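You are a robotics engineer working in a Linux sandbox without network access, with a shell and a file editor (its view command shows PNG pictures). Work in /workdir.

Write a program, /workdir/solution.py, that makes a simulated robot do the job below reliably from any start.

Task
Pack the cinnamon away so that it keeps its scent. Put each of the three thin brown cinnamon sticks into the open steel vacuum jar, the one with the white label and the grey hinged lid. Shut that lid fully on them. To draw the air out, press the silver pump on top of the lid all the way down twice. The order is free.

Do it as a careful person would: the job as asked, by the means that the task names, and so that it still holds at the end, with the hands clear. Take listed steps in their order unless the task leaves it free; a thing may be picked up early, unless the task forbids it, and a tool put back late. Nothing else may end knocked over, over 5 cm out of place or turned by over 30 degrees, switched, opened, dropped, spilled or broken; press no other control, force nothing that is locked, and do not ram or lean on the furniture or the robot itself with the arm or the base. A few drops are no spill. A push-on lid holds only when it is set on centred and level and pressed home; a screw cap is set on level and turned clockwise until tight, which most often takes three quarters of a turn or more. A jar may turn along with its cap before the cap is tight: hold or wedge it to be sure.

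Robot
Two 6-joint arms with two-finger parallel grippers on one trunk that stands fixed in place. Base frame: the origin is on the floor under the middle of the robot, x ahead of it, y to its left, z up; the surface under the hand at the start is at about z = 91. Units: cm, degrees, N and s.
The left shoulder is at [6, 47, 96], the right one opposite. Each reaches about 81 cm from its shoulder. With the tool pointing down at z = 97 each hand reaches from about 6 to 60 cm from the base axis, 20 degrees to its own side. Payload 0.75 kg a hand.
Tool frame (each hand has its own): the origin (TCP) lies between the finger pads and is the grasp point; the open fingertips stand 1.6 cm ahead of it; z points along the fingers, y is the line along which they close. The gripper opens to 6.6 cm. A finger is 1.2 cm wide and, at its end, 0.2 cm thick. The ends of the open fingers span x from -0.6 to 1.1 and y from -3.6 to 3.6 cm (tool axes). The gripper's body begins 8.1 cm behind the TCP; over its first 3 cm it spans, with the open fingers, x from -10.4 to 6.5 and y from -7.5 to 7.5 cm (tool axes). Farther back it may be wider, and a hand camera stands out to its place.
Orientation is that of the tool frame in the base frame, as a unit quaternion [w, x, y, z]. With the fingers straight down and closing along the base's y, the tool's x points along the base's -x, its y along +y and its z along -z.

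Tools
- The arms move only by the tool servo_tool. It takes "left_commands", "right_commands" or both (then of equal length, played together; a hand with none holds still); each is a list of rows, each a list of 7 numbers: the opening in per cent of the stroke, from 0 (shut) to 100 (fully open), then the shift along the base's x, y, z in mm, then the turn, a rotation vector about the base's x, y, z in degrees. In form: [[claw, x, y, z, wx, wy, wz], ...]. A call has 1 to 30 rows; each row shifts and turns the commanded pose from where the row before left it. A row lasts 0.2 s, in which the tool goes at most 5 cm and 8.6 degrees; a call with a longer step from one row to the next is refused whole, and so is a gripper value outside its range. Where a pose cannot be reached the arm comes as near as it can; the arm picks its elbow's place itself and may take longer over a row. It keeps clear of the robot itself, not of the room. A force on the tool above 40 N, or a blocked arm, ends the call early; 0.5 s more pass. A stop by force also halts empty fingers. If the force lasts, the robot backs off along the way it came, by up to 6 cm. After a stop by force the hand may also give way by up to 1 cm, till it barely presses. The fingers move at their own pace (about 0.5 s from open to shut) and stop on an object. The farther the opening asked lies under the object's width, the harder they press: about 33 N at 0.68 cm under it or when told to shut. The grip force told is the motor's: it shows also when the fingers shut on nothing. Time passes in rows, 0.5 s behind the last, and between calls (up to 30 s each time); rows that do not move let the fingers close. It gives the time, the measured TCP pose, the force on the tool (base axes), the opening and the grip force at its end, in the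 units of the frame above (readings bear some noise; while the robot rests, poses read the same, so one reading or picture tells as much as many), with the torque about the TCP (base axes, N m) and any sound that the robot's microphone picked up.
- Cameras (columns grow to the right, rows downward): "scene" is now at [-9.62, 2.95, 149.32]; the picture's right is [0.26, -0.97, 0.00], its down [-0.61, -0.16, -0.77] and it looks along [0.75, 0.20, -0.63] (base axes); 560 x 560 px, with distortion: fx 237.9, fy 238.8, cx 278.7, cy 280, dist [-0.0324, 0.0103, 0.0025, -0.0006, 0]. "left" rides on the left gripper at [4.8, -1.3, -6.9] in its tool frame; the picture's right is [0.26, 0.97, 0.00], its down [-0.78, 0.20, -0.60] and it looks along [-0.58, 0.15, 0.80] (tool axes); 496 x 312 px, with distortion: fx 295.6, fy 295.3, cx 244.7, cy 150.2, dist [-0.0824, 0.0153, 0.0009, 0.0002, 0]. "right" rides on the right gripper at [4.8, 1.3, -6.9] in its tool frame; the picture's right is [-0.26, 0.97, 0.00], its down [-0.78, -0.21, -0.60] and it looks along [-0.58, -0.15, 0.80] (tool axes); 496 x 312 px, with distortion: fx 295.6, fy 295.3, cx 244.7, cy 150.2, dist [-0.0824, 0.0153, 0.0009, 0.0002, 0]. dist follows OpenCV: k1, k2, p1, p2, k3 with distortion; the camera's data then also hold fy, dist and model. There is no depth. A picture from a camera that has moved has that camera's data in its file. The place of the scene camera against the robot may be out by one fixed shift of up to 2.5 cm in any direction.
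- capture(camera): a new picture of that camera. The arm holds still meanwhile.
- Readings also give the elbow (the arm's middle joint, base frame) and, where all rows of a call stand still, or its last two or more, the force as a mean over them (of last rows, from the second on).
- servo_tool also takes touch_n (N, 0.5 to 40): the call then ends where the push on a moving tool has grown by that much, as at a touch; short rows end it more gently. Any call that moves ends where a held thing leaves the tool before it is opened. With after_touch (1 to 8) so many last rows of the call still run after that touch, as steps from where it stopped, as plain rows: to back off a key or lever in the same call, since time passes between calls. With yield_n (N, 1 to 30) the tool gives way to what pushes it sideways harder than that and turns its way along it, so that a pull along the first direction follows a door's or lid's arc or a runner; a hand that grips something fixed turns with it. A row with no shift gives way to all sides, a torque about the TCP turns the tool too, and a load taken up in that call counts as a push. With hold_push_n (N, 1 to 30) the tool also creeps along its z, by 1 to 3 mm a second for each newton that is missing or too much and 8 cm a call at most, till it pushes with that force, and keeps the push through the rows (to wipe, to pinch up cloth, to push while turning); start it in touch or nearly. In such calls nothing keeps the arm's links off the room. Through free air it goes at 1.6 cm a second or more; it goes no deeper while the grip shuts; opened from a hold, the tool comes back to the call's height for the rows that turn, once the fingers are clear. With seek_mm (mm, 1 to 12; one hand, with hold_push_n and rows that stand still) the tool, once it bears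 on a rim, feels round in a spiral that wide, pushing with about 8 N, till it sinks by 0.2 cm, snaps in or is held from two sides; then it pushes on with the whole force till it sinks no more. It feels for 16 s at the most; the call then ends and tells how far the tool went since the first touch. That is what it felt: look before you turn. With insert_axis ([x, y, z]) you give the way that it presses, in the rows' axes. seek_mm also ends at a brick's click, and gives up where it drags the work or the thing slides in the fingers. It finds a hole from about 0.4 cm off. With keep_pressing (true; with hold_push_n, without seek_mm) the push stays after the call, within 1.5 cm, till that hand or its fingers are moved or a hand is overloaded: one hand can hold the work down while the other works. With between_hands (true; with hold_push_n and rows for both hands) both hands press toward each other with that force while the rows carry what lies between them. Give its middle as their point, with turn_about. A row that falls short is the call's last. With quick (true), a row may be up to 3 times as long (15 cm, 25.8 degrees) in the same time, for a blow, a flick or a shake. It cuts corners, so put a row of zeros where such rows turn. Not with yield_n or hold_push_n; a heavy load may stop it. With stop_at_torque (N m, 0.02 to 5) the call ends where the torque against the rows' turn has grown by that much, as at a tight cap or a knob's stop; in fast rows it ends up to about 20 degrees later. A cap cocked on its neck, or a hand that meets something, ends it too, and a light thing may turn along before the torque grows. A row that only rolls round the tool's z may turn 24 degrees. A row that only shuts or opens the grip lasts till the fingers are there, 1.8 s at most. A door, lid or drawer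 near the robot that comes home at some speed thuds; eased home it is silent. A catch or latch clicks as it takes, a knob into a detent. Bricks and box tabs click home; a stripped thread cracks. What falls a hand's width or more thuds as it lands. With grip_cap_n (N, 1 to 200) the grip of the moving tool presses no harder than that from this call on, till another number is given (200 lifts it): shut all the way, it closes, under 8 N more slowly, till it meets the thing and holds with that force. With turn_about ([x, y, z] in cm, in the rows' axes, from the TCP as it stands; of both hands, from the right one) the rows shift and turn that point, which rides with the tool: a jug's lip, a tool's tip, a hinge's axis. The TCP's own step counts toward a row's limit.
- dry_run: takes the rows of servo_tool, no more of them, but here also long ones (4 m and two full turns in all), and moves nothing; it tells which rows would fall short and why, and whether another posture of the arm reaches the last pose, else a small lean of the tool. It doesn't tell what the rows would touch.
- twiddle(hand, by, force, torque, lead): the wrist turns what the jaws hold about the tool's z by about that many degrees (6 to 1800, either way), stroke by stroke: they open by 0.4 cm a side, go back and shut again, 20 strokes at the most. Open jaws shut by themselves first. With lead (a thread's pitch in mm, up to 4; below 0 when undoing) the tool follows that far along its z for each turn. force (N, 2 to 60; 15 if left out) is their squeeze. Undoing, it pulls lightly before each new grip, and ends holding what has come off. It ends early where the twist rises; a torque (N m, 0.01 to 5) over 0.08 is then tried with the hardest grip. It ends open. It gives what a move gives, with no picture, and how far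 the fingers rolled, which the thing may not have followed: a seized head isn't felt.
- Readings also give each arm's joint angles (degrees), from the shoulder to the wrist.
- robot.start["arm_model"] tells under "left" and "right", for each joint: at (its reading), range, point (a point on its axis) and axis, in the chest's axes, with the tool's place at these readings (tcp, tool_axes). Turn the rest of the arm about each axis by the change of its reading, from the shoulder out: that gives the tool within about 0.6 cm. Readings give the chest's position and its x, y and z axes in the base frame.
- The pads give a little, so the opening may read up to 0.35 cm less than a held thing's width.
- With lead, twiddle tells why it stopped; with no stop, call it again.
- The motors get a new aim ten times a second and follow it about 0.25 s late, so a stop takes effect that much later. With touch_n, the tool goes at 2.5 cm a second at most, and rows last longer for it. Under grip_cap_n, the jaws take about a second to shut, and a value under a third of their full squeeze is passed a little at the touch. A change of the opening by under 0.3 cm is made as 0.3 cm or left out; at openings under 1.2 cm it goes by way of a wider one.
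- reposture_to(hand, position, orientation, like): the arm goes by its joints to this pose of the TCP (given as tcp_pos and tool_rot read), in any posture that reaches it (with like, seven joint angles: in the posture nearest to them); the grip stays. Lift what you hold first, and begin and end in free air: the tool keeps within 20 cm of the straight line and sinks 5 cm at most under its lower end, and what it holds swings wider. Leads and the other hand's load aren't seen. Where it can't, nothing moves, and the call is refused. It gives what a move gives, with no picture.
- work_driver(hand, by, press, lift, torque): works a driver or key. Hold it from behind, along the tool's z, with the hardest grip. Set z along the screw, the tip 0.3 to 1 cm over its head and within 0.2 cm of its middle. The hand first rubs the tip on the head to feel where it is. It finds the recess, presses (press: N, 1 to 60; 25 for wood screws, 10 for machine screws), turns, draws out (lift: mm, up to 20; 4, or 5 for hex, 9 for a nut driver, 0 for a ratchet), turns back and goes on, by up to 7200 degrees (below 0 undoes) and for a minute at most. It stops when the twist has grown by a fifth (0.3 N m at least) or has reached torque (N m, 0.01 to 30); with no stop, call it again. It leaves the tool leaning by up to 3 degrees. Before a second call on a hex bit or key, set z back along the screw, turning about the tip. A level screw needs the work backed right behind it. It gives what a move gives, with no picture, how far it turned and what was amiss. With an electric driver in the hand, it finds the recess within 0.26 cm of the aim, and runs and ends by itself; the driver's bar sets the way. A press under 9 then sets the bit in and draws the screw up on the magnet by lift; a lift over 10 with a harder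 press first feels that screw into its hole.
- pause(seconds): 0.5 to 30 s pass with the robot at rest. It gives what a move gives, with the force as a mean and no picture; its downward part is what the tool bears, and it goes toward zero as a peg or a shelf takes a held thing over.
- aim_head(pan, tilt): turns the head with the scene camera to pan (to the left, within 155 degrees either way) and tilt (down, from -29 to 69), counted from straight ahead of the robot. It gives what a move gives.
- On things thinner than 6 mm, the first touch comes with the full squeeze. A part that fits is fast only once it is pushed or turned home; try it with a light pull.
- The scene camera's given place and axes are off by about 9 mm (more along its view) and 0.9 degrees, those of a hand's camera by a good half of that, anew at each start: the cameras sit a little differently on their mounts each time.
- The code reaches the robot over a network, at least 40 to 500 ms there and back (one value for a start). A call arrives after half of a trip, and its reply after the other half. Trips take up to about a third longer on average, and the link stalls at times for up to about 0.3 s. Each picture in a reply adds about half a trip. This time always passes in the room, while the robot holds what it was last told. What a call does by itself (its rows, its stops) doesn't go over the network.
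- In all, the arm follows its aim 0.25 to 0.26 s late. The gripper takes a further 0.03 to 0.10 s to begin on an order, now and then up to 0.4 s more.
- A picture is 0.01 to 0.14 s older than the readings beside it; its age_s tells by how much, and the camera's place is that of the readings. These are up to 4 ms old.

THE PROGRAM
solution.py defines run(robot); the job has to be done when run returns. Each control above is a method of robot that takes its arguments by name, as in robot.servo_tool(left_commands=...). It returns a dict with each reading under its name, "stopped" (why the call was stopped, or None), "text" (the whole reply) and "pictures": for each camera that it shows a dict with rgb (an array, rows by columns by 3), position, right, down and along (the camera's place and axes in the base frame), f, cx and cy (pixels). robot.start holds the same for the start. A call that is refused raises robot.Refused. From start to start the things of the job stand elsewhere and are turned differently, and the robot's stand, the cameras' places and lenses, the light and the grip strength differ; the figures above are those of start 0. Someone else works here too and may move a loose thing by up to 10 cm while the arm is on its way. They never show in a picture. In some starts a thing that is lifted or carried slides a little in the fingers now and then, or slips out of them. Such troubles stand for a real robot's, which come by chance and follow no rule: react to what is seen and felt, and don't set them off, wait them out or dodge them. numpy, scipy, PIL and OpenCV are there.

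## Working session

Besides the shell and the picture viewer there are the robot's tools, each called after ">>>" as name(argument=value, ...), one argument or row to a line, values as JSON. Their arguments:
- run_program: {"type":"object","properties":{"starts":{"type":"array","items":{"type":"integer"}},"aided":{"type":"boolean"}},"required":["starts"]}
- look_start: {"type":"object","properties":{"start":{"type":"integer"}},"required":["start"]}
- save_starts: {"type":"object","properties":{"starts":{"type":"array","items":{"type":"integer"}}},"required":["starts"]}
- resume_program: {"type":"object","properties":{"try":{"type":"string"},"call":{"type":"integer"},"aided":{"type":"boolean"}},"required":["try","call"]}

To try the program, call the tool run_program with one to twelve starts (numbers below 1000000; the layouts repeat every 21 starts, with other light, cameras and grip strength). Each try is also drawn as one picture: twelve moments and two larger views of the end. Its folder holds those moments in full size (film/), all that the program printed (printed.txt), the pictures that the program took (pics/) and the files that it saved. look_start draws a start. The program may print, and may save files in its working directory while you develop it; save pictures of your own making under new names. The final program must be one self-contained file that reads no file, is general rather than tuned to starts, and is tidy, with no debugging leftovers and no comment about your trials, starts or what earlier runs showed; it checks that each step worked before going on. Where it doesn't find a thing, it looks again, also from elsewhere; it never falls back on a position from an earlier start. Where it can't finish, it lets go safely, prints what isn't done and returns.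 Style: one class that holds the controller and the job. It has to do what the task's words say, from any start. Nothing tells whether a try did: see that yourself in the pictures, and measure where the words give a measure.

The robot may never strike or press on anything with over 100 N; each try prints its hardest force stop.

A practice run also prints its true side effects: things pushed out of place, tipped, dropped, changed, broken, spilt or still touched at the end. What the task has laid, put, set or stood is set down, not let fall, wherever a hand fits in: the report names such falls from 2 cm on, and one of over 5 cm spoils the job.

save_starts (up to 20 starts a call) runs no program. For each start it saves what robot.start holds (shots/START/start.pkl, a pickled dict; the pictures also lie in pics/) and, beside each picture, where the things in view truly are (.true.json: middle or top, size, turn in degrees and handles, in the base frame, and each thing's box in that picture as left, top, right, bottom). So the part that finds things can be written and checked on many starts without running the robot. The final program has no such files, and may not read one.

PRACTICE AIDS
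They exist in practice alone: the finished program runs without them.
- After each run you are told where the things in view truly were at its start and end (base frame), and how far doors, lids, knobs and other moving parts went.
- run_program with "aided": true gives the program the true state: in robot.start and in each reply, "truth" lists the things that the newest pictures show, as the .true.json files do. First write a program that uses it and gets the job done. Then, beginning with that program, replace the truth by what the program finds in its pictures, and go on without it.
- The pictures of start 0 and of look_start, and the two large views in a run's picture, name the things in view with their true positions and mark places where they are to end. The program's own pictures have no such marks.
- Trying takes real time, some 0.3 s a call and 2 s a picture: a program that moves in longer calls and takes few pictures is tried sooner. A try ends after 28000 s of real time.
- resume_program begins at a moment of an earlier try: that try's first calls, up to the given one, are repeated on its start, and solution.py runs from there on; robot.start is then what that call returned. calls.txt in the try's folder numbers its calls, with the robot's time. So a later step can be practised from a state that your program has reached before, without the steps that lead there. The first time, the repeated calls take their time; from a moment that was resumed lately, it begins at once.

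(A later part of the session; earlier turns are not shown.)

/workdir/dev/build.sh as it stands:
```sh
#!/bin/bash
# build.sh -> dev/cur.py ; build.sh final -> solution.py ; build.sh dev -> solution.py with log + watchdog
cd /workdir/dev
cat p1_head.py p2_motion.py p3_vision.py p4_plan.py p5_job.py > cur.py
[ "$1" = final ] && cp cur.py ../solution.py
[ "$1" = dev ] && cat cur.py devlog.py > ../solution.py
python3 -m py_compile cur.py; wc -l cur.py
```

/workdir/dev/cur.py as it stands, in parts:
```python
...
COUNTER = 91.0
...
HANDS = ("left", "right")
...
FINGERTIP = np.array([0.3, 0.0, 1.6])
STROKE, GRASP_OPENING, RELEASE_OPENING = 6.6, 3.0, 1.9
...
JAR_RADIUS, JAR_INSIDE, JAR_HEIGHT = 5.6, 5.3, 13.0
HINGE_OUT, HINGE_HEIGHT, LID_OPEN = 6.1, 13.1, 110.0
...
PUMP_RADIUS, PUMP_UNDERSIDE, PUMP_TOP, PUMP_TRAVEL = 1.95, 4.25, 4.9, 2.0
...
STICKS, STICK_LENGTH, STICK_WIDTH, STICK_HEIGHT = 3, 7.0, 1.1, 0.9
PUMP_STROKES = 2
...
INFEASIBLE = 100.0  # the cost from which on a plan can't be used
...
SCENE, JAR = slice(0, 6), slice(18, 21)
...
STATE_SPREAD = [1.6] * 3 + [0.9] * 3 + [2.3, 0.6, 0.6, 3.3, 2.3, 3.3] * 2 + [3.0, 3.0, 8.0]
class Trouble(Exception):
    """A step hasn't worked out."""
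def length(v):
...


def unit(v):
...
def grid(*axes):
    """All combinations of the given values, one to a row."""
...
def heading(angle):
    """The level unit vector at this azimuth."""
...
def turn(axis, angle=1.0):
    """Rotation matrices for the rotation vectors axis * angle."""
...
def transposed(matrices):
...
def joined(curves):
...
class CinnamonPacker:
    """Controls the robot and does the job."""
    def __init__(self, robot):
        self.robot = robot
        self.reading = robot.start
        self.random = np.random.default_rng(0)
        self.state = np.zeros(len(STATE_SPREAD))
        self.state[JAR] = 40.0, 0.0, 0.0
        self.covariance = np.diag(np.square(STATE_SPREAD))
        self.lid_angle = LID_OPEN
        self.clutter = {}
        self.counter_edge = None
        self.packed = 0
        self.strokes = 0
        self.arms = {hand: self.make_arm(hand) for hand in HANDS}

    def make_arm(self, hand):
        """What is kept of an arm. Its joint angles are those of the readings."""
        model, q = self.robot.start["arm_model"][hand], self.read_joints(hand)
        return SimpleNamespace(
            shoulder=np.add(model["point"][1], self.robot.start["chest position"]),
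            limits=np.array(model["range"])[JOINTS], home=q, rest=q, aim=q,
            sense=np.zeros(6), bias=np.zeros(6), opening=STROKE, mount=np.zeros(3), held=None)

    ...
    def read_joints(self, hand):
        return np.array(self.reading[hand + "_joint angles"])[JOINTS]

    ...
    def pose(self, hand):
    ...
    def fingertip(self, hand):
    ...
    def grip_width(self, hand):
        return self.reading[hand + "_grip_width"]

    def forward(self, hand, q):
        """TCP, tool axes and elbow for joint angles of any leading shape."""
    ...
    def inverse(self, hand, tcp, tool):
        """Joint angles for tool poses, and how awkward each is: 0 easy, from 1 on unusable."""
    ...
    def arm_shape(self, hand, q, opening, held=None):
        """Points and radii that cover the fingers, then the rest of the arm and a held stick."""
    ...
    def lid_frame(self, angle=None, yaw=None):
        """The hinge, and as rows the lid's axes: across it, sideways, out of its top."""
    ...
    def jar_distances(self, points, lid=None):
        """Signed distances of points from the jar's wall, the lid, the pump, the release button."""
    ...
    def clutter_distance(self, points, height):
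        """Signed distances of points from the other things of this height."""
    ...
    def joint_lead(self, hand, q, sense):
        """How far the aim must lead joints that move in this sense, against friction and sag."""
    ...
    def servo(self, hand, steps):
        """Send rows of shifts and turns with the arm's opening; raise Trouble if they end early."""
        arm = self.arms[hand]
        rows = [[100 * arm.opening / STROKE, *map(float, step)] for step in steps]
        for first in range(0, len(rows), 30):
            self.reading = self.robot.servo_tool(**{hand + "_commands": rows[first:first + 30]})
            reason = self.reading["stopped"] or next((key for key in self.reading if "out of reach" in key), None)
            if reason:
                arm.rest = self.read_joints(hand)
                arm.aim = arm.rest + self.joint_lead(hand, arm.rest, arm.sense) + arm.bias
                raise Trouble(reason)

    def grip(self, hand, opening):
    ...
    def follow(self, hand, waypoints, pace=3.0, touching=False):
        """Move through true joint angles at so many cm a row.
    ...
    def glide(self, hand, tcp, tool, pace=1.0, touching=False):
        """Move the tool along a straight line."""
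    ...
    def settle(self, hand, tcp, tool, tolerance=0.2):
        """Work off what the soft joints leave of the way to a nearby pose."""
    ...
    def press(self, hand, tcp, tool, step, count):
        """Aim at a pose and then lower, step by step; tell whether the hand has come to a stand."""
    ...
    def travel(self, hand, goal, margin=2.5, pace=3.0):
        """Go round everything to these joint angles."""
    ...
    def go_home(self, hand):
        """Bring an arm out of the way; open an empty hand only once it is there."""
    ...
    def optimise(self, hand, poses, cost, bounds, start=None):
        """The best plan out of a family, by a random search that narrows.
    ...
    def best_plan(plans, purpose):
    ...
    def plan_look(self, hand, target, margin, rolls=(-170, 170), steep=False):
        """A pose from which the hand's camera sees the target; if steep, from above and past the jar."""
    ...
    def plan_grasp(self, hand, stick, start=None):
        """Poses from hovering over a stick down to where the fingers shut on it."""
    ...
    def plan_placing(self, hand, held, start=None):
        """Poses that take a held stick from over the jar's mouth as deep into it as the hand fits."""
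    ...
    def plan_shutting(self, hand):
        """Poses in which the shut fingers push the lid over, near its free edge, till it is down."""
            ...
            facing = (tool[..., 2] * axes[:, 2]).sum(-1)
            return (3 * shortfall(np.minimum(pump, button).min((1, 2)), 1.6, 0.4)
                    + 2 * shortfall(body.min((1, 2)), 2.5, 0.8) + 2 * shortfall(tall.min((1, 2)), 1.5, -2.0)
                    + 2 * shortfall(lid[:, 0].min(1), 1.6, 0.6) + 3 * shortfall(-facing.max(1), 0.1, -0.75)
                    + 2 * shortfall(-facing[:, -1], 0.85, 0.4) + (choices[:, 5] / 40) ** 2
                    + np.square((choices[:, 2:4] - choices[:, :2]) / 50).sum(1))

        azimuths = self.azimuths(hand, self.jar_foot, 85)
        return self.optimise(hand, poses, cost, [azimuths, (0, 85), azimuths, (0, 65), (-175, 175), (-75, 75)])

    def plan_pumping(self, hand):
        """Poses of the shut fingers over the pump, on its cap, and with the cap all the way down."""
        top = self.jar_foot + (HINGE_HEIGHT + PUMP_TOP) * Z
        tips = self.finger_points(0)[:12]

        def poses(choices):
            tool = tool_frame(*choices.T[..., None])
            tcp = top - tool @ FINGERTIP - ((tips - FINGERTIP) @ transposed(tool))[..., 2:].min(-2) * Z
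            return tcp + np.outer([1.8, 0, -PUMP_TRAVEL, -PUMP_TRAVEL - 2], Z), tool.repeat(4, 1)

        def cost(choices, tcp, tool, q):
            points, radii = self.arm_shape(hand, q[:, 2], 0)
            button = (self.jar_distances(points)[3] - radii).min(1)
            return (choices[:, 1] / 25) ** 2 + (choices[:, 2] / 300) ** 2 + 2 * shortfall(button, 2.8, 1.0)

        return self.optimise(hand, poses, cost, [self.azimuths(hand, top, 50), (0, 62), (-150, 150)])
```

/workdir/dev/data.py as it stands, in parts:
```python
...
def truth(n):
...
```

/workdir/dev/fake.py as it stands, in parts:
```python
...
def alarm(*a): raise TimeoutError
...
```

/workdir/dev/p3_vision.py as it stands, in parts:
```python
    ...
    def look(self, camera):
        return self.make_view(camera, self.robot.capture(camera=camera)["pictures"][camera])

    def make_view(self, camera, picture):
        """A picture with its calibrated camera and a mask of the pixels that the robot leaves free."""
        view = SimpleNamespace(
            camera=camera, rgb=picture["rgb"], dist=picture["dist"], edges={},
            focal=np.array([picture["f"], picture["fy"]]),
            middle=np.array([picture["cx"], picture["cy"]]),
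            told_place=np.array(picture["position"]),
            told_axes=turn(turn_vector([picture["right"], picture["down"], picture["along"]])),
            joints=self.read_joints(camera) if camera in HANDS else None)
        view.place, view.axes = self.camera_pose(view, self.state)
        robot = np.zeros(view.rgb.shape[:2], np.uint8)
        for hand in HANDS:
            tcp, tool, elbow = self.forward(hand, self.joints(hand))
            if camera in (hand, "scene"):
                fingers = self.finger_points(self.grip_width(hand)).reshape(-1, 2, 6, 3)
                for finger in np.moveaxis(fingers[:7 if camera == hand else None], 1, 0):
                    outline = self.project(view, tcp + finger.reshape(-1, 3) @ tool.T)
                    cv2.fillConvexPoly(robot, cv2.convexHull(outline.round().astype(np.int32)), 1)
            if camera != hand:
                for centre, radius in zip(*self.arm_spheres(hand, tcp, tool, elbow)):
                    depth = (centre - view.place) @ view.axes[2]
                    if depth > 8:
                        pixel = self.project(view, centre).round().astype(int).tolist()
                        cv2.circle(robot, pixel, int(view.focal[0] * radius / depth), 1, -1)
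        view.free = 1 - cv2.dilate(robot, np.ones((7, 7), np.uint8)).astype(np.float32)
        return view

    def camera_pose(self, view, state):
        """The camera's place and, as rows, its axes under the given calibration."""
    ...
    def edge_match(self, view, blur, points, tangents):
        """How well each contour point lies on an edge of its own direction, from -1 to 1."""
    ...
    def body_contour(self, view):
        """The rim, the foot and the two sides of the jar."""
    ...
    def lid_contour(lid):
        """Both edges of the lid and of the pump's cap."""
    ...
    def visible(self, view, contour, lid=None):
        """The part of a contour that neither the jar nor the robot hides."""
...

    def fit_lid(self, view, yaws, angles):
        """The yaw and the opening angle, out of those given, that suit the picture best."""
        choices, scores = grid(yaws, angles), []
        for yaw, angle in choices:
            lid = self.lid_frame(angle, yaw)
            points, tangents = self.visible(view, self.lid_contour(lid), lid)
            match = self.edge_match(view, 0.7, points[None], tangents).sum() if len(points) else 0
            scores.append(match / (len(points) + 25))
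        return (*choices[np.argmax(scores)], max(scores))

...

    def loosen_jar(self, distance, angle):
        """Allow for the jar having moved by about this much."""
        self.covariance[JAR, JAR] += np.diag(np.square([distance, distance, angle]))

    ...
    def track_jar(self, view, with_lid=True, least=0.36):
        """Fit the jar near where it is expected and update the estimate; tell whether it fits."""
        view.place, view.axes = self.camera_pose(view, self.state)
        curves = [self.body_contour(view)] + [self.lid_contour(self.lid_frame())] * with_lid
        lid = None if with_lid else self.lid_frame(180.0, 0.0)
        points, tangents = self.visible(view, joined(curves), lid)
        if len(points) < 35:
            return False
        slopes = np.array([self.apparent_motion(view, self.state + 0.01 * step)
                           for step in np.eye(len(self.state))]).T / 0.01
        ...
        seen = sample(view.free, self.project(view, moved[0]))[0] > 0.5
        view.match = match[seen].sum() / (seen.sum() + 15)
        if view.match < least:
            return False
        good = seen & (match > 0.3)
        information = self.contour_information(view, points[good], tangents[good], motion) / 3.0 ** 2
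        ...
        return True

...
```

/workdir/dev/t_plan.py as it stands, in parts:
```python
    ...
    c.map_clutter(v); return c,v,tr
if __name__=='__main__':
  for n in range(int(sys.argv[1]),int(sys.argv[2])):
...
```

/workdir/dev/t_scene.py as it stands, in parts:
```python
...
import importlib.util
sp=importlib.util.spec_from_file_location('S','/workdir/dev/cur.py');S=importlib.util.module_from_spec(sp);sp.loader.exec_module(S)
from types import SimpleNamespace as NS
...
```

```bash
cd /workdir
python3 - <<'E'
s=open('/workdir/dev/p3_vision.py').read()
i=s.index("    def fit_lid"); j=s.index("    def loosen_jar")
s=s[:i]+'''    def jar_contour(self, view, with_lid=True):
        """The contour of the jar that should show in a picture."""
        if with_lid:
            return self.visible(view, joined([self.body_contour(view), self.lid_contour(self.lid_frame())]))
        return self.visible(view, self.body_contour(view), (np.zeros(3), np.eye(3)))

    def lid_match(self, view, yaw, angle):
        """How well a picture suits this direction of the hinge and this opening of the lid."""
        lid = self.lid_frame(angle, yaw)
        points, tangents = self.visible(view, self.lid_contour(lid), lid)
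        if len(points) == 0:
            return 0.0
        return self.edge_match(view, 0.7, points[None], tangents).sum() / (len(points) + 25)

    def measure_lid(self, view):
        """Take the lid's opening from a picture where that clearly speaks for another one."""
        yaw = self.state[JAR][2]
        match, angle = max((self.lid_match(view, yaw, angle), angle) for angle in np.arange(0, LID_OPEN + 1, 2))
        if match > max(self.lid_match(view, yaw, self.lid_angle) + 0.08, 0.3):
            self.lid_angle = angle

    def search_jar(self, view):
        """Look for the jar all over the counter in a scene picture; tell whether it is there."""
        before = self.state.copy(), self.covariance.copy(), self.lid_angle
        shut = self.lid_angle < 10
        whole = SimpleNamespace(**{**vars(view), "free": np.ones_like(view.free)})
        points, tangents = self.jar_contour(whole, shut)
        points = points - self.jar_foot
        feet = grid(np.arange(24, 62, 0.5), np.arange(-40, 40, 0.5), [COUNTER])
        bearing = ((view.place - feet) @ [1, 1j, 0]) / ((view.place - self.jar_foot) @ [1, 1j, 0])
        facing = transposed(turn(Z, np.angle(bearing, deg=True)))
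        match = np.concatenate([
            self.edge_match(view, 1.0, feet[part, None] + points @ facing[part], tangents @ facing[part]).mean(1)
            for part in np.array_split(np.arange(len(feet)), 8)])
        for _ in range(3):
            foot = feet[match.argmax()]
            match[length(feet - foot) < 4] = -1
            self.state[JAR][:2] = foot[:2]
            self.loosen_jar(3.0, 30.0)
            if self.track_jar(view, shut, 0.2) and not shut:
                self.state[JAR][2] = max(np.arange(0, 360, 4.0),
                                         key=lambda yaw: self.lid_match(view, yaw, self.lid_angle))
                self.measure_lid(view)
            if self.track_jar(view):
                return True
            self.state, self.covariance, self.lid_angle = before[0].copy(), before[1].copy(), before[2]
        return False

    def follow_jar(self, view):
        """Update the estimate from a picture, allowing for a nudged jar; tell whether it fits."""
        state, covariance, fits = self.state, self.covariance, []
        for distance, angle, handicap in ((0.03, 0.1, 0.0), (1.5, 6.0, 0.05)):
            self.state, self.covariance = state.copy(), covariance.copy()
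            self.loosen_jar(distance, angle)
            match = self.track_jar(view)
            if match:
                fits.append((match - handicap, self.state, self.covariance))
        _, self.state, self.covariance = max(fits, key=lambda fit: fit[0], default=(0, state, covariance))
        view.place, view.axes = self.camera_pose(view, self.state)
        return bool(fits)

'''+s[j:]
s=s.replace('''        """Fit the jar near where it is expected and update the estimate; tell whether it fits."""
        view.place, view.axes = self.camera_pose(view, self.state)
        curves = [self.body_contour(view)] + [self.lid_contour(self.lid_frame())] * with_lid
        lid = None if with_lid else self.lid_frame(180.0, 0.0)
        points, tangents = self.visible(view, joined(curves), lid)
        if len(points) < 35:
            return False
''','''        """Fit the jar near where it is expected and update the estimate; give the match, or 0."""
        view.place, view.axes = self.camera_pose(view, self.state)
        points, tangents = self.jar_contour(view, with_lid)
        if len(points) < 40:
            return 0.0
''')
s=s.replace('''        view.match = match[seen].sum() / (seen.sum() + 15)
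        if view.match < least:
            return False
''','''        quality = match[seen].sum() / (seen.sum() + 15)
        if quality < least:
            return 0.0
''')
s=s.replace('''        view.place, view.axes = self.camera_pose(view, self.state)
        return True

    # ----''','''        view.place, view.axes = self.camera_pose(view, self.state)
        return quality

    # ----''')
open('/workdir/dev/p3_vision.py','w').write(s)
s=open('/workdir/dev/p1_head.py').read()
s=s.replace("        self.packed = 0\n","        self.packed = 0\n        self.lost_over_jar = 0\n")
open('/workdir/dev/p1_head.py','w').write(s)
E
cat > dev/p5_job.py <<'E'

    # ------------------------------------------------------------------ keeping track

    def stand_clear(self):
        for hand in HANDS:
            arm = self.arms[hand]
            if arm.held is not None and not self.holds_stick(hand):
                arm.held = None
                self.lost_over_jar += length((self.fingertip(hand) - self.jar_foot)[:2]) < JAR_RADIUS + 4
            self.go_home(hand)

    def holds_stick(self, hand):
        return 0.3 < self.grip_width(hand) < STICK_WIDTH + 0.3

    def survey(self):
        """With both arms out of the way, see how things stand; give the scene picture."""
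        self.stand_clear()
        for pan, tilt in ((0, 45), (25, 45), (-25, 45), (None, None)):
            view = self.look("scene")
            if self.clutter and self.follow_jar(view) or self.search_jar(view):
                self.measure_lid(view)
                self.map_clutter(view)
                return view
            if pan is not None:
                self.reading = self.robot.aim_head(pan=pan, tilt=tilt)
                self.covariance[SCENE, SCENE] += np.diag(np.square(STATE_SPREAD[SCENE])) / 4
        raise Trouble("the jar is nowhere to be seen")

    def check_jar(self, hand=None):
        """Raise Trouble if the jar has left its place; tell whether the hand's camera saw it."""
        before = self.state[JAR].copy()
        view = self.look("scene")
        if not self.follow_jar(view) and len(self.jar_contour(view)[0]) > 90:
            self.search_jar(view)
            raise Trouble("the jar is no longer in its place")
        if length((self.state[JAR] - before) * [1, 1, 0.2]) > 1.5:
            raise Trouble("the jar has moved")
        return hand is not None and self.follow_jar(self.look(hand))

    # ------------------------------------------------------------------ the job

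    def calibrate(self):
        """Let each hand's camera see the jar from two sides."""
        for hand in HANDS:
            arm = self.arms[hand]
            for _ in range(5):
                if arm.sightings >= 2:
                    break
                self.survey() if arm.sightings == 0 else None
                margin = 3.5 if arm.sightings else 7.0
                rolls = ((40, 170), (-170, -40))[arm.looks % 2]
                arm.looks += 1
                plan = self.plan_look(hand, self.jar_foot + 11 * Z, margin, rolls)
                if plan.cost < INFEASIBLE:
                    self.travel(hand, plan.q[0], margin)
                    arm.mounted = arm.mounted or self.calibrate_mount(self.look(hand))
                    arm.sightings += arm.mounted and self.check_jar(hand)
            if arm.sightings < 2:
                raise Trouble(f"the {hand} hand's camera doesn't find the jar")
        return True

    def search_sticks(self):
        """Look with the hands' cameras behind the jar and along the counter."""
        behind = unit((self.jar_foot - self.robot.start["pictures"]["scene"]["position"]) * [1, 1, 0])
        aside = np.cross(Z, behind)
        places = [self.jar_foot + 10 * behind + side * aside for side in (-5, 5)]
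        places += [np.array([self.counter_edge + 13, y, COUNTER]) for y in (-35, -18, 0, 18, 35)]
        for place in places:
            plan = min((self.plan_look(hand, place, 3.0, steep=True) for hand in HANDS), key=lambda plan: plan.cost)
            if plan.cost < INFEASIBLE:
                self.go_home(HANDS[plan.hand == "left"])
                self.travel(plan.hand, plan.q[0])
                sticks = self.find_sticks(self.look(plan.hand))
                if sticks:
                    return sticks
        return []

    def pack_stick(self):
        """Take a stick to the jar; tell whether all of them are in it."""
        view = self.survey()
        hand = next((hand for hand in HANDS if self.arms[hand].held is not None), None)
        if hand is None:
            sticks = self.find_sticks(view)
            if not sticks and self.packed < STICKS:
                sticks = self.search_sticks()
            if not sticks:
                if self.packed + self.lost_over_jar >= STICKS:
                    return True
                raise Trouble("a stick is nowhere to be seen")
            plan = self.best_plan([self.plan_grasp(hand, stick) for stick in sticks for hand in HANDS],
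                                  "take a stick")
            hand = plan.hand
            self.go_home(HANDS[hand == "left"])
            self.pick(plan)
        self.place(hand)
        return False

    def pick(self, plan):
        hand = plan.hand
        self.grip(hand, GRASP_OPENING)
        for _ in range(3):
            self.travel(hand, plan.q[0])
            self.settle(hand, plan.tcp[0], plan.tool[0], 0.6)
            self.check_jar()
            sticks = self.find_sticks(self.look(hand), 0.5)
            stick = min(sticks, key=lambda seen: length((seen - plan.stick)[:2]), default=None)
            if stick is None or length((stick - plan.stick)[:2]) > 5:
                raise Trouble("the stick is no longer in its place")
            twist = (stick[2] - plan.stick[2] + 90) % 180 - 90
            near = length((stick - plan.stick)[:2]) < 1.8 and abs(twist) < 15
            stick[2] = plan.stick[2] + twist
            plan = self.best_plan([self.plan_grasp(hand, stick, plan.choice if near else None)], "take a stick")
            if near:
                break
        else:
            raise Trouble("the stick doesn't stay in its place")
        tool = plan.tool[0]
        self.glide(hand, plan.tcp[1], tool)
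        self.settle(hand, plan.tcp[1], tool)
        if not self.press(hand, plan.tcp[2] - 0.3 * Z, tool, 0.4, 4):
            raise Trouble("the fingers don't reach the counter")
        self.grip(hand, 0)
        if self.holds_stick(hand):
            self.arms[hand].held, self.arms[hand].source = plan.held, plan
        else:
            self.grip(hand, GRASP_OPENING)
        self.glide(hand, plan.tcp[0], tool)
        if not self.holds_stick(hand):
            raise Trouble("the fingers have missed the stick")

    def place(self, hand):
        arm = self.arms[hand]
        plan = self.best_plan([self.plan_placing(hand, arm.held)], "put a stick into the jar")
        self.travel(hand, plan.q[0], pace=2.5)
        self.settle(hand, plan.tcp[0], plan.tool[0], 0.6)
        self.check_jar(hand)
        plan = self.best_plan([self.plan_placing(hand, arm.held, plan.choice)], "put a stick into the jar")
        tool = plan.tool[0]
        self.glide(hand, plan.tcp[1], tool)
        self.settle(hand, plan.tcp[1], tool)
        self.glide(hand, plan.tcp[-1], tool, 0.8, touching=True)
        if not self.holds_stick(hand):
            raise Trouble("the stick has slipped out")
        self.grip(hand, RELEASE_OPENING)
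        arm.held = None
        self.packed += 1
        self.glide(hand, plan.tcp[0], tool)

    def shut_lid(self):
        """Push the lid down unless it is seen to be shut; tell whether it is."""
        self.survey()
        if self.lid_angle < 3:
            return True
        plan = self.best_plan([self.plan_shutting(hand) for hand in HANDS], "shut the lid")
        hand = plan.hand
        self.grip(hand, 0)
        self.travel(hand, plan.q[0])
        self.check_jar()
        self.settle(hand, plan.tcp[0], plan.tool[0], 0.3)
        for index in (2, 4, 6):
            self.follow(hand, plan.q[index - 1:index + 1], 1.2)
            self.lid_angle = plan.angles[index]
        self.follow(hand, plan.q[7], 0.8)
        self.press(hand, plan.tcp[-1] - 0.3 * Z, plan.tool[-1], 0.6, 3)
        self.lid_angle = 0.0
        self.loosen_jar(0.5, 3.0)
        self.glide(hand, plan.tcp[-1] - 3.5 * plan.tool[-1][:, 2], plan.tool[-1])
        return False

    def work_pump(self):
        """Press the pump till it stands, and let it rise again, as often as is still due."""
        self.survey()
        plan = self.best_plan([self.plan_pumping(hand) for hand in HANDS], "press the pump")
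        hand = plan.hand
        self.grip(hand, 0)
        self.travel(hand, plan.q[0])
        while self.strokes < PUMP_STROKES:
            self.check_jar(hand)
            plan = self.plan_pumping(hand, plan.choice)
            tool = plan.tool[0]
            self.settle(hand, plan.tcp[0], tool)
            stood = self.press(hand, plan.tcp[2] - 1.2 * Z, tool, 0.8, 4)
            depth = plan.tcp[1][2] - self.pose(hand)[0][2]
            self.glide(hand, plan.tcp[0], tool)
            if not stood or abs(depth - PUMP_TRAVEL) > 0.8:
                raise Trouble("the pump didn't come to a stand at its bottom")
            self.strokes += 1
        return True

    def work(self):
        steps = [("find the jar", self.calibrate, 3),
                 ("put the three sticks into the jar", self.pack_stick, STICKS + 8),
                 ("shut the lid", self.shut_lid, 4),
                 ("press the pump twice", self.work_pump, 3)]
        for index, (_, step, tries) in enumerate(steps):
            if not self.persist(step, tries):
                print("Not done:", "; ".join(name for name, _, _ in steps[index:]))
                break
        self.persist(lambda: self.stand_clear() is None, 2)

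    @staticmethod
    def persist(step, tries):
        """Repeat a step till it tells that it is done, so many times at most."""
        for _ in range(tries):
            try:
                if step():
                    return True
            except Trouble as trouble:
                print("Setback:", trouble)
        return False


def run(robot):
    CinnamonPacker(robot).work()
E
python3 - <<'E'
s=open('/workdir/dev/p1_head.py').read()
s=s.replace("mount=np.zeros(3), held=None)","held=None, source=None,\n            mount=np.zeros(3), mounted=False, looks=0, sightings=0)")
open('/workdir/dev/p1_head.py','w').write(s)
s=open('/workdir/dev/p4_plan.py').read()
s=s.replace("""        return self.optimise(hand, poses, cost, [azimuths, (0, 85), azimuths, (0, 65), (-175, 175), (-75, 75)])
""","""        plan = self.optimise(hand, poses, cost, [azimuths, (0, 85), azimuths, (0, 65), (-175, 175), (-75, 75)])
        plan.angles = angles
        return plan
""")
s=s.replace("def plan_pumping(self, hand):","def plan_pumping(self, hand, start=None):").replace("(0, 62), (-150, 150)])","(0, 62), (-150, 150)], start)")
open('/workdir/dev/p4_plan.py','w').write(s)
E
cat > dev/devlog.py <<'E'


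# ===== dev only =====
import threading as _th, os as _os, time as _tm, traceback as _tb, pickle as _pk
np.set_printoptions(suppress=True, precision=2, linewidth=220)
WATCH_S = 2400
_LOG = []
_DEPTH = [0]
_VIEWS = []
def _log(*a):
    with open('log.txt', 'a') as f: f.write('  ' * _DEPTH[0] + ' '.join(str(x) for x in a) + '\n')
def _fmt(x):
    if isinstance(x, SimpleNamespace):
        if hasattr(x, 'cost'): return f'<{x.hand} cost {x.cost:.1f} {x.choice.round(1)}>'
        return f'<{x.camera}#{getattr(x, "n", "")}>'
    if isinstance(x, np.ndarray): return str(x.round(2)) if x.size <= 6 else f'arr{x.shape}'
    if isinstance(x, (list, tuple)): return '[' + ' '.join(_fmt(y) for y in x) + ']'
    if isinstance(x, (float, np.floating)): return f'{x:.2f}'
    return str(x)
def _wrap(name, enter=False, extra=None):
    f = getattr(CinnamonPacker, name)
    def g(self, *a, **k):
        if enter: _log(f'> {name}', *map(_fmt, a), 't=%.0f' % self.reading['t'])
        _DEPTH[0] += enter
        try: r = f(self, *a, **k)
        except Trouble as e:
            _DEPTH[0] -= enter; _log(f'! {name}: {e}'); raise
        _DEPTH[0] -= enter
        if not enter or r is not None or extra: _log('<' * enter + name, *([] if enter else map(_fmt, a[:2])), '->', _fmt(r), extra(self, r, *a) if extra else '')
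        return r
    setattr(CinnamonPacker, name, g)
def _st(self, r, hand, wp, *a):
    tcp, tool, _ = self.forward(hand, np.atleast_2d(wp)[-1]); tip = self.fingertip(hand)
    return f"tip {tip} err {tip - tcp - tool @ FINGERTIP} F {self.reading[hand + '_wrist_force']} w {self.grip_width(hand)} t {self.reading['t']}"
for _n in ('calibrate', 'pack_stick', 'pick', 'place', 'shut_lid', 'work_pump', 'search_sticks', 'survey', 'check_jar', 'press', 'travel'): _wrap(_n, True)
for _n in ('find_sticks', 'plan_grasp', 'plan_placing', 'plan_shutting', 'plan_pumping', 'plan_look', 'track_jar', 'calibrate_mount'): _wrap(_n)
_wrap('follow', False, _st)
_wrap('grip', False, lambda s, r, h, o: s.grip_width(h))
_wrap('measure_lid', False, lambda s, r, v: s.lid_angle)
for _n in ('follow_jar', 'search_jar'): _wrap(_n, False, lambda s, r, v: f'jar {s.state[JAR]} cam {s.state[:6]} L {s.state[6:12]} R {s.state[12:18]}')
_look0 = CinnamonPacker.look
def _look(self, camera):
    reply = self.robot.capture(camera=camera)
    v = self.make_view(camera, reply['pictures'][camera]); v.n = len(_VIEWS)
    _VIEWS.append(dict(cam=camera, pic={k: x for k, x in reply['pictures'][camera].items() if k != 'rgb'}, truth=reply.get('truth'),
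                       reading={k: x for k, x in self.reading.items() if k not in ('pictures', 'truth', 'text', 'arm_model')},
                       state=self.state.copy(), cov=self.covariance.copy(), lid=self.lid_angle,
                       mount={h: self.arms[h].mount.copy() for h in HANDS}, held={h: self.arms[h].held for h in HANDS}))
    for t in reply.get('truth') or []:
        if camera == 'scene' and t['name'] == 'vacuum jar': _log('TRUE jar', t['centre'][:2], (t['yaw'] + 90) % 360)
    return v
CinnamonPacker.look = _look
_servo0 = CinnamonPacker.servo
def _servo(self, hand, steps):
    try: _servo0(self, hand, steps)
    finally:
        for l in self.reading.get('text', '').split('\n'):
            if 'heard' in l or 'stop' in l.lower(): _log('TEXT', l[:300])
CinnamonPacker.servo = _servo
def run(robot):
    def dog():
        t0 = _tm.time()
        while _tm.time() - t0 < WATCH_S: _tm.sleep(5)
        print('WATCHDOG', flush=True); _os._exit(3)
    _th.Thread(target=dog, daemon=True).start()
    c = CinnamonPacker(robot)
    try: c.work()
    finally:
        _pk.dump(_VIEWS, open('views.pkl', 'wb')); print('end: packed', c.packed, 'strokes', c.strokes, 't', c.reading['t'], 'pics', len(_VIEWS))
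E
cat > dev/sim.py <<'E'
"""Offline kinematic stand-in: deadband joints, true offsets, mocked vision. Tests logic and termination."""
import sys,os,time,signal; sys.path.insert(0,'/workdir/dev')
from data import *
from types import SimpleNamespace as NS
import types
S=types.ModuleType('S'); exec(open('/workdir/dev/cur.py').read(),S.__dict__)
import copy
Real=S.CinnamonPacker
class Fake:
    Refused=KeyError
    def __init__(s,n,move=0):
        s.start=pickle.load(open(f'/workdir/shots/{n%21}/start.pkl','rb')); s.rng=np.random.default_rng(n); tr=truth(n)
        s.w=Real(s); v=s.w.make_view('scene',s.start['pictures']['scene']); s.w.search_jar(v); s.w.map_clutter(v)
        s.w.state[:]=0; s.w.state[18:]=tr['jar'][:3]; s.sticks=[x.copy() for x in tr['sticks']]
        if move:
            for _ in range(200):
                j=tr['jar'][:3]+np.r_[s.rng.uniform(-7,7,2),s.rng.uniform(-180,180)]
                if s.w.counter_edge+6.5<j[0]<46 and s.w.clutter_distance(np.r_[j[:2],91.],S.LOW_THINGS)>-1e9 and abs(j[1])<14: s.w.state[18:]=j; break
            for i in range(3):
                for _ in range(500):
                    x=tr['sticks'][i]+np.r_[s.rng.uniform(-7,7,2),s.rng.uniform(0,180)]; P=np.r_[x[:2],91.4]+np.linspace(-3.5,3.5,7)[:,None]*S.heading(x[2])
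                    if P[:,0].min()>s.w.counter_edge+1.5 and np.linalg.norm(P[:,:2]-s.w.state[18:20],axis=1).min()>7.2 and s.w.clutter_distance(P,S.LOW_THINGS).min()>1.5 and x[0]<52: s.sticks[i]=x; break
        s.q={h:s.w.read_joints(h) for h in S.HANDS}; s.cmd={h:list(s.w.forward(h,s.q[h])[:2]) for h in S.HANDS}
        s.r={k:v for k,v in s.start.items() if k!='pictures'}; s.held=None; s.inside=0; s.minc=9; s.k=s.rng.uniform(.8,1.2,6); s.calls=0; s.low=0
    def capture(s,camera): return s.start
    def aim_head(s,**k): return dict(s.r)
    def pause(s,**k): return dict(s.r)
    def servo_tool(s,**k):
        w=s.w; s.calls+=1; s.r['stopped']=None
        for h in S.HANDS:
            rows=k.get(h+'_commands',[]); assert len(rows)<=30
            for row in rows:
                assert np.linalg.norm(row[1:4])<=50 and np.linalg.norm(row[4:])<=8.6 and 0<=row[0]<=100,row
                s.cmd[h]=[s.cmd[h][0]+np.array(row[1:4])/10,S.turn(np.array(row[4:]))@s.cmd[h][1]]
                qc=w.inverse(h,*s.cmd[h])[0]; a=w.joint_lead(h,qc,np.ones(6)); b=w.joint_lead(h,qc,-np.ones(6))
                mid=-(a+b)/2; f=(a-b)/1.6*s.k; q=np.clip(s.q[h],qc+mid-f,qc+mid+f)
                tcp,tool,_=w.forward(h,q); tip=tcp+tool@S.FINGERTIP; rad=np.linalg.norm(tip[:2]-w.state[18:20]); op=row[0]*.066
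                floor=91.1
                if op==0 and s.held is None:
                    rel=tip-w.lid_frame()[0]; e=S.heading(w.state[20]); ang=np.degrees(np.arctan2(rel[2],-rel@e))-9.7
                    if np.linalg.norm(rel)<12 and abs(ang-w.lid_angle)<12: w.lid_angle=max(0,min(w.lid_angle,ang))
                    if w.lid_angle<3 and rad<5.7: floor=107.2 if rad<2 else 105.9
                if tip[2]<floor and tip[2]>floor-6: q=w.inverse(h,tcp+(floor-tip[2])*S.Z,tool)[0]
                s.q[h]=q; s.r['t']+=.2
                if op==0 and s.held is None and s.r[h+'_grip_width']>0 and tip[2]<91.6:
                    for i,x in enumerate(s.sticks):
                        if np.linalg.norm(x[:2]-tip[:2])<2.6: s.held=h; s.sticks.pop(i); break
                if op>1 and s.held==h:
                    s.held=None
                    if rad<4 : s.inside+=1
                    else: s.sticks.append(np.r_[tip[:2],np.degrees(np.arctan2(tool[1,1],tool[0,1]))+90])
                s.r[h+'_grip_width']=max(op,.67 if s.held==h else 0)
                if op>0 or s.held: s.minc=min(s.minc,float(np.min(np.minimum.reduce(w.jar_distances(w.arm_shape(h,q,op)[0]))-w.arm_shape(h,q,op)[1])))
            s.r[h+'_joint angles']=np.insert(s.q[h],2,0).round(1)
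        s.r['t']+=.7; return dict(s.r)
class Mock(Real):
    def look(c,cam): return NS(camera=cam)
    def make_view(c,cam,p): return NS(camera=cam)
    def calibrate_mount(c,v): return True
    def follow_jar(c,v): c.state[18:]=c.robot.w.state[18:]; return True
    search_jar=follow_jar
    def measure_lid(c,v): c.lid_angle=round(c.robot.w.lid_angle)
    def measure_held(c,*a): pass
    def map_clutter(c,v): c.clutter=c.robot.w.clutter; c.counter_edge=c.robot.w.counter_edge
    def find_sticks(c,v,least=0): return [np.r_[x,1.] for x in c.robot.sticks]
S.CinnamonPacker=Mock
if __name__=='__main__':
    if len(sys.argv)>4:
        os.makedirs('/tmp/sim',exist_ok=True); os.chdir('/tmp/sim'); open('log.txt','w')
        src=open('/workdir/dev/devlog.py').read().replace('CinnamonPacker.look = _look',''); exec(src,S.__dict__)
    for n in range(int(sys.argv[1]),int(sys.argv[2])):
        signal.alarm(200); t=time.time(); f=Fake(n,int(sys.argv[3])); c=Mock(f); c.work()
        print(n,'inside',f.inside,'lid %.1f'%f.w.lid_angle,'strokes',c.strokes,'minc %.2f'%f.minc,'t %.0f'%f.r['t'],'calls',f.calls,'cpu %.0f'%(time.time()-t),*([] if f.inside==3 and c.strokes==2 else [f.w.state[18:].round(1),np.round(f.sticks,1).tolist()]),flush=True)
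E
dev/build.sh; OMP_NUM_THREADS=1 timeout 500 python3 dev/sim.py 0 1 0 log; head -150 /tmp/sim/log.txt | cut -c1-200
```

```text
1144 cur.py
0 inside 3 lid 0.0 strokes 2 minc 1.37 t 159 calls 72 cpu 16
> calibrate t=0
  > survey t=0
    grip left 6.60 -> None 6.61
    grip right 6.60 -> None 6.61
    search_jar <scene#> -> True jar [37.1   4.5   2.56] cam [0. 0. 0. 0. 0. 0.] L [0. 0. 0. 0. 0. 0.] R [0. 0. 0. 0. 0. 0.]
    measure_lid <scene#> -> None 110
  <survey -> <scene#> 
  plan_look left [ 37.1   4.5 102. ] -> <left cost 0.2 [-40.3  15.9  42.8  25.7]> 
  > travel left [ 54.48   3.81  68.37  -3.84  92.38 -29.39] 7.00 t=0
    follow left [[ 54.48   3.81  68.37  -3.84  92.38 -29.39]] -> None tip [ 31.67  13.82 113.98] err [-0.01  0.1   0.05] F [-0.9, 0.1, 0.1] w 6.6000000000000005 t 3.3
  calibrate_mount <left#> -> True 
  > check_jar left t=3
    follow_jar <scene#> -> True jar [37.1   4.5   2.56] cam [0. 0. 0. 0. 0. 0.] L [0. 0. 0. 0. 0. 0.] R [0. 0. 0. 0. 0. 0.]
    follow_jar <left#> -> True jar [37.1   4.5   2.56] cam [0. 0. 0. 0. 0. 0.] L [0. 0. 0. 0. 0. 0.] R [0. 0. 0. 0. 0. 0.]
  <check_jar -> True 
  plan_look left [ 37.1   4.5 102. ] -> <left cost 0.2 [-76.9  18.5 -41.   25.9]> 
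  > travel left [52.91  3.49 68.64  7.43 90.85 18.24] 3.50 t=3
    follow left [[52.91  3.49 68.64  7.43 90.85 18.24]] -> None tip [ 29.23  11.38 114.15] err [ 0.01 -0.1  -0.13] F [-0.9, 0.1, 0.1] w 6.6000000000000005 t 5.400000000000001
  > check_jar left t=5
    follow_jar <scene#> -> True jar [37.1   4.5   2.56] cam [0. 0. 0. 0. 0. 0.] L [0. 0. 0. 0. 0. 0.] R [0. 0. 0. 0. 0. 0.]
    follow_jar <left#> -> True jar [37.1   4.5   2.56] cam [0. 0. 0. 0. 0. 0.] L [0. 0. 0. 0. 0. 0.] R [0. 0. 0. 0. 0. 0.]
  <check_jar -> True 
  > survey t=5
    > travel left [  0.1 -19.2  90.8   0.  108.9   0.1] t=5
      follow left [[  0.1 -19.2  90.8   0.  108.9   0.1]] -> None tip [ 29.83  46.96 114.23] err [ 0.08 -0.   -0.  ] F [-0.9, 0.1, 0.1] w 6.6000000000000005 t 8.700000000000003
    grip left 6.60 -> None 6.6000000000000005
    grip right 6.60 -> None 6.61
    follow_jar <scene#> -> True jar [37.1   4.5   2.56] cam [0. 0. 0. 0. 0. 0.] L [0. 0. 0. 0. 0. 0.] R [0. 0. 0. 0. 0. 0.]
    measure_lid <scene#> -> None 110
  <survey -> <scene#> 
  plan_look right [ 37.1   4.5 102. ] -> <right cost 0.6 [78.3 32.4 71.1 26.1]> 
  > travel right [59.2   7.82 68.04 10.51 73.49 51.86] 7.00 t=9
    follow right [[59.2   7.82 68.04 10.51 73.49 51.86]] -> None tip [ 28.03  -2.18 114.09] err [-0.03 -0.06  0.11] F [0.1, 0.3, 0.1] w 6.6000000000000005 t 12.79999999999999
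  calibrate_mount <right#> -> True 
  > check_jar right t=13
    follow_jar <scene#> -> True jar [37.1   4.5   2.56] cam [0. 0. 0. 0. 0. 0.] L [0. 0. 0. 0. 0. 0.] R [0. 0. 0. 0. 0. 0.]
    follow_jar <right#> -> True jar [37.1   4.5   2.56] cam [0. 0. 0. 0. 0. 0.] L [0. 0. 0. 0. 0. 0.] R [0. 0. 0. 0. 0. 0.]
  <check_jar -> True 
  plan_look right [ 37.1   4.5 102. ] -> <right cost 0.6 [  39.6   32.3 -100.6   25.9]> 
  > travel right [ 58.5    8.13  67.86 -10.4   73.43 -81.4 ] 3.50 t=13
    follow right [[ 58.5    8.13  67.86 -10.4   73.43 -81.4 ]] -> None tip [ 35.6   -6.37 113.92] err [-0.   -0.01  0.01] F [0.1, 0.3, 0.1] w 6.6000000000000005 t 17.299999999999976
  > check_jar right t=17
    follow_jar <scene#> -> True jar [37.1   4.5   2.56] cam [0. 0. 0. 0. 0. 0.] L [0. 0. 0. 0. 0. 0.] R [0. 0. 0. 0. 0. 0.]
    follow_jar <right#> -> True jar [37.1   4.5   2.56] cam [0. 0. 0. 0. 0. 0.] L [0. 0. 0. 0. 0. 0.] R [0. 0. 0. 0. 0. 0.]
  <check_jar -> True 
<calibrate -> True 
> pack_stick t=17
  > survey t=17
    grip left 6.60 -> None 6.6000000000000005
    > travel right [  0.  -19.3  90.8  -0.1 108.9  -0.1] t=17
      follow right [[  0.  -19.3  90.8  -0.1 108.9  -0.1]] -> None tip [ 29.87 -47.04 114.18] err [ 0.14 -0.   -0.08] F [0.1, 0.3, 0.1] w 6.6000000000000005 t 21.99999999999996
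    grip right 6.60 -> None 6.6000000000000005
    follow_jar <scene#> -> True jar [37.1   4.5   2.56] cam [0. 0. 0. 0. 0. 0.] L [0. 0. 0. 0. 0. 0.] R [0. 0. 0. 0. 0. 0.]
    measure_lid <scene#> -> None 110
  <survey -> <scene#> 
  find_sticks <scene#> -> [[46.1 19.4 60.   1. ] [46.7 34.4 36.   1. ] [ 42.7 -14.6  86.    1. ]] 
  plan_grasp left [46.1 19.4 60.   1. ] -> <left cost 0.2 [-0.  -4.3  0.3 -0.   0.4]> 
  plan_grasp right [46.1 19.4 60.   1. ] -> <right cost 1862.3 [33.6  7.6  8.7  2.2  0.8]> 
  plan_grasp left [46.7 34.4 36.   1. ] -> <left cost 0.0 [-0.2 -0.1  0.1 -0.   0.5]> 
  plan_grasp right [46.7 34.4 36.   1. ] -> <right cost 2174.1 [-54.5 -21.8  25.   -2.2   0. ]> 
  plan_grasp left [ 42.7 -14.6  86.    1. ] -> <left cost 13.3 [-34.6  34.4  14.7  -0.6   0.8]> 
  plan_grasp right [ 42.7 -14.6  86.    1. ] -> <right cost 0.0 [ 0.  -0.1  0.1  0.   0.6]> 
  grip left 6.60 -> None 6.6000000000000005
  > pick <right cost 0.0 [ 0.  -0.1  0.1  0.   0.6]> t=22
    grip right 3.00 -> None 3.0000000000000004
    > travel right [ 41.11  27.01  69.32   0.11  83.75 134.95] t=23
      follow right [[ 41.11  27.01  69.32   0.11  83.75 134.95]] -> None tip [ 42.66 -14.68  95.33] err [-0.05 -0.07  0.18] F [0.1, 0.3, 0.1] w 3.0000000000000004 t 26.599999999999948
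    > check_jar t=27
      follow_jar <scene#> -> True jar [37.1   4.5   2.56] cam [0. 0. 0. 0. 0. 0.] L [0. 0. 0. 0. 0. 0.] R [0. 0. 0. 0. 0. 0.]
    <check_jar -> False 
    find_sticks <right#> 0.50 -> [[46.1 19.4 60.   1. ] [46.7 34.4 36.   1. ] [ 42.7 -14.6  86.    1. ]] 
    plan_grasp right [ 42.7 -14.6  86.    1. ] -> <right cost 0.0 [-0.  -0.  -0.  -0.   0.6]> 
    follow right arr(3, 6) -> None tip [ 42.68 -14.54  93.15] err [-0.02  0.04  0.  ] F [0.1, 0.3, 0.1] w 3.0000000000000004 t 27.899999999999945
    > press right [ 42.68 -14.88  92.45] arr(3, 3) 0.40 4 t=28
      follow right arr(3, 6) -> None tip [ 42.71 -14.61  91.1 ] err [ 0.01 -0.03  0.25] F [0.1, 0.3, 0.1] w 3.0000000000000004 t 29.39999999999994
      follow right [[ 41.19  28.81  75.46   0.01  75.77 135.22]] -> None tip [ 42.71 -14.61  91.1 ] err [ 0.01 -0.03  0.65] F [0.1, 0.3, 0.1] w 3.0000000000000004 t 30.49999999999994
    <press -> True 
    grip right 0 -> None 0.67
    follow right arr(5, 6) -> None tip [ 42.76 -14.57  94.91] err [ 0.05  0.   -0.24] F [0.1, 0.3, 0.1] w 0.67 t 33.49999999999995
  > place right t=33
    plan_placing right [[-3.22  0.    1.3 ]
 [ 3.78 -0.    1.3 ]] -> <right cost 3.7 [67.9 43.7 -3.7  0.5  0.3  0.5  0.4]> 
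    > travel right [ 55.21  17.29  68.68  11.17  51.63 -19.91] t=33
      follow right arr(2, 6) -> None tip [ 36.87   3.1  109.42] err [-0.07 -0.1   0.24] F [0.1, 0.3, 0.1] w 0.67 t 41.30000000000005
    > check_jar right t=41
      follow_jar <scene#> -> True jar [37.1   4.5   2.56] cam [0. 0. 0. 0. 0. 0.] L [0. 0. 0. 0. 0. 0.] R [0. 0. 0. 0. 0. 0.]
      follow_jar <right#> -> True jar [37.1   4.5   2.56] cam [0. 0. 0. 0. 0. 0.] L [0. 0. 0. 0. 0. 0.] R [0. 0. 0. 0. 0. 0.]
    <check_jar -> True 
    plan_placing right [[-3.22  0.    1.3 ]
 [ 3.78 -0.    1.3 ]] -> <right cost 3.6 [59.3 43.1 -0.5  0.3  0.5  0.5  0.4]> 
    follow right arr(2, 6) -> None tip [ 36.76   3.93 107.71] err [0.   0.04 0.03] F [0.1, 0.3, 0.1] w 0.67 t 43.000000000000064
    follow right arr(5, 6) -> None tip [ 37.52   5.15 103.25] err [ 0.01 -0.02  0.01] F [0.1, 0.3, 0.1] w 0.67 t 44.900000000000084
    grip right 1.90 -> None 1.9000000000000001
    follow right arr(7, 6) -> None tip [ 36.55   3.55 108.94] err [ 0.05  0.08 -0.22] F [0.1, 0.3, 0.1] w 1.9000000000000001 t 48.50000000000012
<pack_stick -> False 
> pack_stick t=49
  > survey t=49
    grip left 6.60 -> None 6.6000000000000005
    > travel right [  0.  -19.3  90.8  -0.1 108.9  -0.1] t=49
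      follow right [[  0.  -19.3  90.8  -0.1 108.9  -0.1]] -> None tip [ 29.73 -47.04 114.27] err [-0.  0.  0.] F [0.1, 0.3, 0.1] w 1.9000000000000001 t 53.00000000000018
    grip right 6.60 -> None 6.6000000000000005
    follow_jar <scene#> -> True jar [37.1   4.5   2.56] cam [0. 0. 0. 0. 0. 0.] L [0. 0. 0. 0. 0. 0.] R [0. 0. 0. 0. 0. 0.]
    measure_lid <scene#> -> None 110
  <survey -> <scene#> 
  find_sticks <scene#> -> [[46.1 19.4 60.   1. ] [46.7 34.4 36.   1. ]] 
  plan_grasp left [46.1 19.4 60.   1. ] -> <left cost 0.2 [ 0.9 -4.4 -0.2 -0.1  0.4]> 
  plan_grasp right [46.1 19.4 60.   1. ] -> <right cost 1863.3 [ 33.2  -8.3 -10.2   2.2   0.7]> 
  plan_grasp left [46.7 34.4 36.   1. ] -> <left cost 0.0 [ 0.1 -0.   0.   0.   0.6]> 
  plan_grasp right [46.7 34.4 36.   1. ] -> <right cost 2174.7 [-54.5 -22.   25.   -2.2   0.4]> 
  grip right 6.60 -> None 6.6000000000000005
  > pick <left cost 0.0 [ 0.1 -0.   0.   0.   0.6]> t=54
    grip left 3.00 -> None 3.0000000000000004
    > travel left [  17.59   14.32   88.94   -0.1    76.72 -126.35] t=55
      follow left [[  17.59   14.32   88.94   -0.1    76.72 -126.35]] -> None tip [46.62 34.48 95.29] err [-0.07  0.09  0.14] F [-0.9, 0.1, 0.1] w 3.0000000000000004 t 59.50000000000025
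    > check_jar t=60
      follow_jar <scene#> -> True jar [37.1   4.5   2.56] cam [0. 0. 0. 0. 0. 0.] L [0. 0. 0. 0. 0. 0.] R [0. 0. 0. 0. 0. 0.]
    <check_jar -> False 
    find_sticks <left#> 0.50 -> [[46.1 19.4 60.   1. ] [46.7 34.4 36.   1. ]] 
    plan_grasp left [46.7 34.4 36.   1. ] -> <left cost 0.0 [ 0.1 -0.   0.   0.   0.6]> 
    follow left arr(3, 6) -> None tip [46.69 34.38 93.18] err [-0.01 -0.01  0.03] F [-0.9, 0.1, 0.1] w 3.0000000000000004 t 60.80000000000026
    > press left [46.45 34.22 92.45] arr(3, 3) 0.40 4 t=61
      follow left arr(3, 6) -> None tip [46.7  34.37 91.08] err [ 0.01 -0.02  0.23] F [-0.9, 0.1, 0.1] w 3.0000000000000004 t 62.300000000000274
      follow left [[  17.58   16.99   94.4    -0.11   68.6  -126.34]] -> None tip [46.7  34.37 91.08] err [ 0.01 -0.02  0.63] F [-0.9, 0.1, 0.1] w 3.0000000000000004 t 63.40000000000028
    <press -> True 
    grip left 0 -> None 0.67
    follow left arr(5, 6) -> None tip [46.78 34.35 94.97] err [ 0.09 -0.04 -0.18] F [-0.9, 0.1, 0.1] w 0.67 t 66.4000000000003
  > place left t=66
    plan_placing left [[-3.19 -0.    1.29]
 [ 3.81  0.    1.31]] -> <left cost 3.5 [-17.   39.1  -0.1   0.6  -0.2   0.9   0.3]> 
    > travel left [ 64.79  13.16  72.92 -30.16  68.32  52.78] t=66
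      follow left arr(2, 6) -> None tip [ 36.89   4.59 109.24] err [-0.01  0.04  0.26] F [-0.9, 0.1, 0.1] w 0.67 t 72.50000000000038
    > check_jar left t=73
      follow_jar <scene#> -> True jar [37.1   4.5   2.56] cam [0. 0. 0. 0. 0. 0.] L [0. 0. 0. 0. 0. 0.] R [0. 0. 0. 0. 0. 0.]
      follow_jar <left#> -> True jar [37.1   4.5   2.56] cam [0. 0. 0. 0. 0. 0.] L [0. 0. 0. 0. 0. 0.] R [0. 0. 0. 0. 0. 0.]
    <check_jar -> True 
    plan_placing left [[-3.19 -0.    1.29]
 [ 3.81  0.    1.31]] -> <left cost 3.4 [-23.9  33.7  -0.7   0.3  -0.2   1.3   0.3]> 
    follow left arr(3, 6) -> None tip [ 36.84   4.53 107.13] err [-0.08  0.05 -0.01] F [-0.9, 0.1, 0.1] w 0.67 t 74.0000000000004
    follow left arr(5, 6) -> None tip [ 37.51   4.16 102.44] err [-0.06 -0.03 -0.05] F [-0.9, 0.1, 0.1] w 0.67 t 75.90000000000042
    grip left 1.90 -> None 1.9000000000000001
    follow left arr(7, 6) -> None tip [ 36.75   4.48 108.49] err [ 0.04 -0.09 -0.21] F [-0.9, 0.1, 0.1] w 1.9000000000000001 t 79.30000000000045
<pack_stick -> False 
> pack_stick t=79
  > survey t=79
    > travel left [  0.1 -19.2  90.8   0.  108.9   0.1] t=79
      follow left [[  0.1 -19.2  90.8   0.  108.9   0.1]] -> None tip [ 29.76  46.96 114.23] err [-0.  0.  0.] F [-0.9, 0.1, 0.1] w 1.9000000000000001 t 83.2000000000005
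    grip left 6.60 -> None 6.6000000000000005
    grip right 6.60 -> None 6.6000000000000005
    follow_jar <scene#> -> True jar [37.1   4.5   2.56] cam [0. 0. 0. 0. 0. 0.] L [0. 0. 0. 0. 0. 0.] R [0. 0. 0. 0. 0. 0.]
    measure_lid <scene#> -> None 110
```

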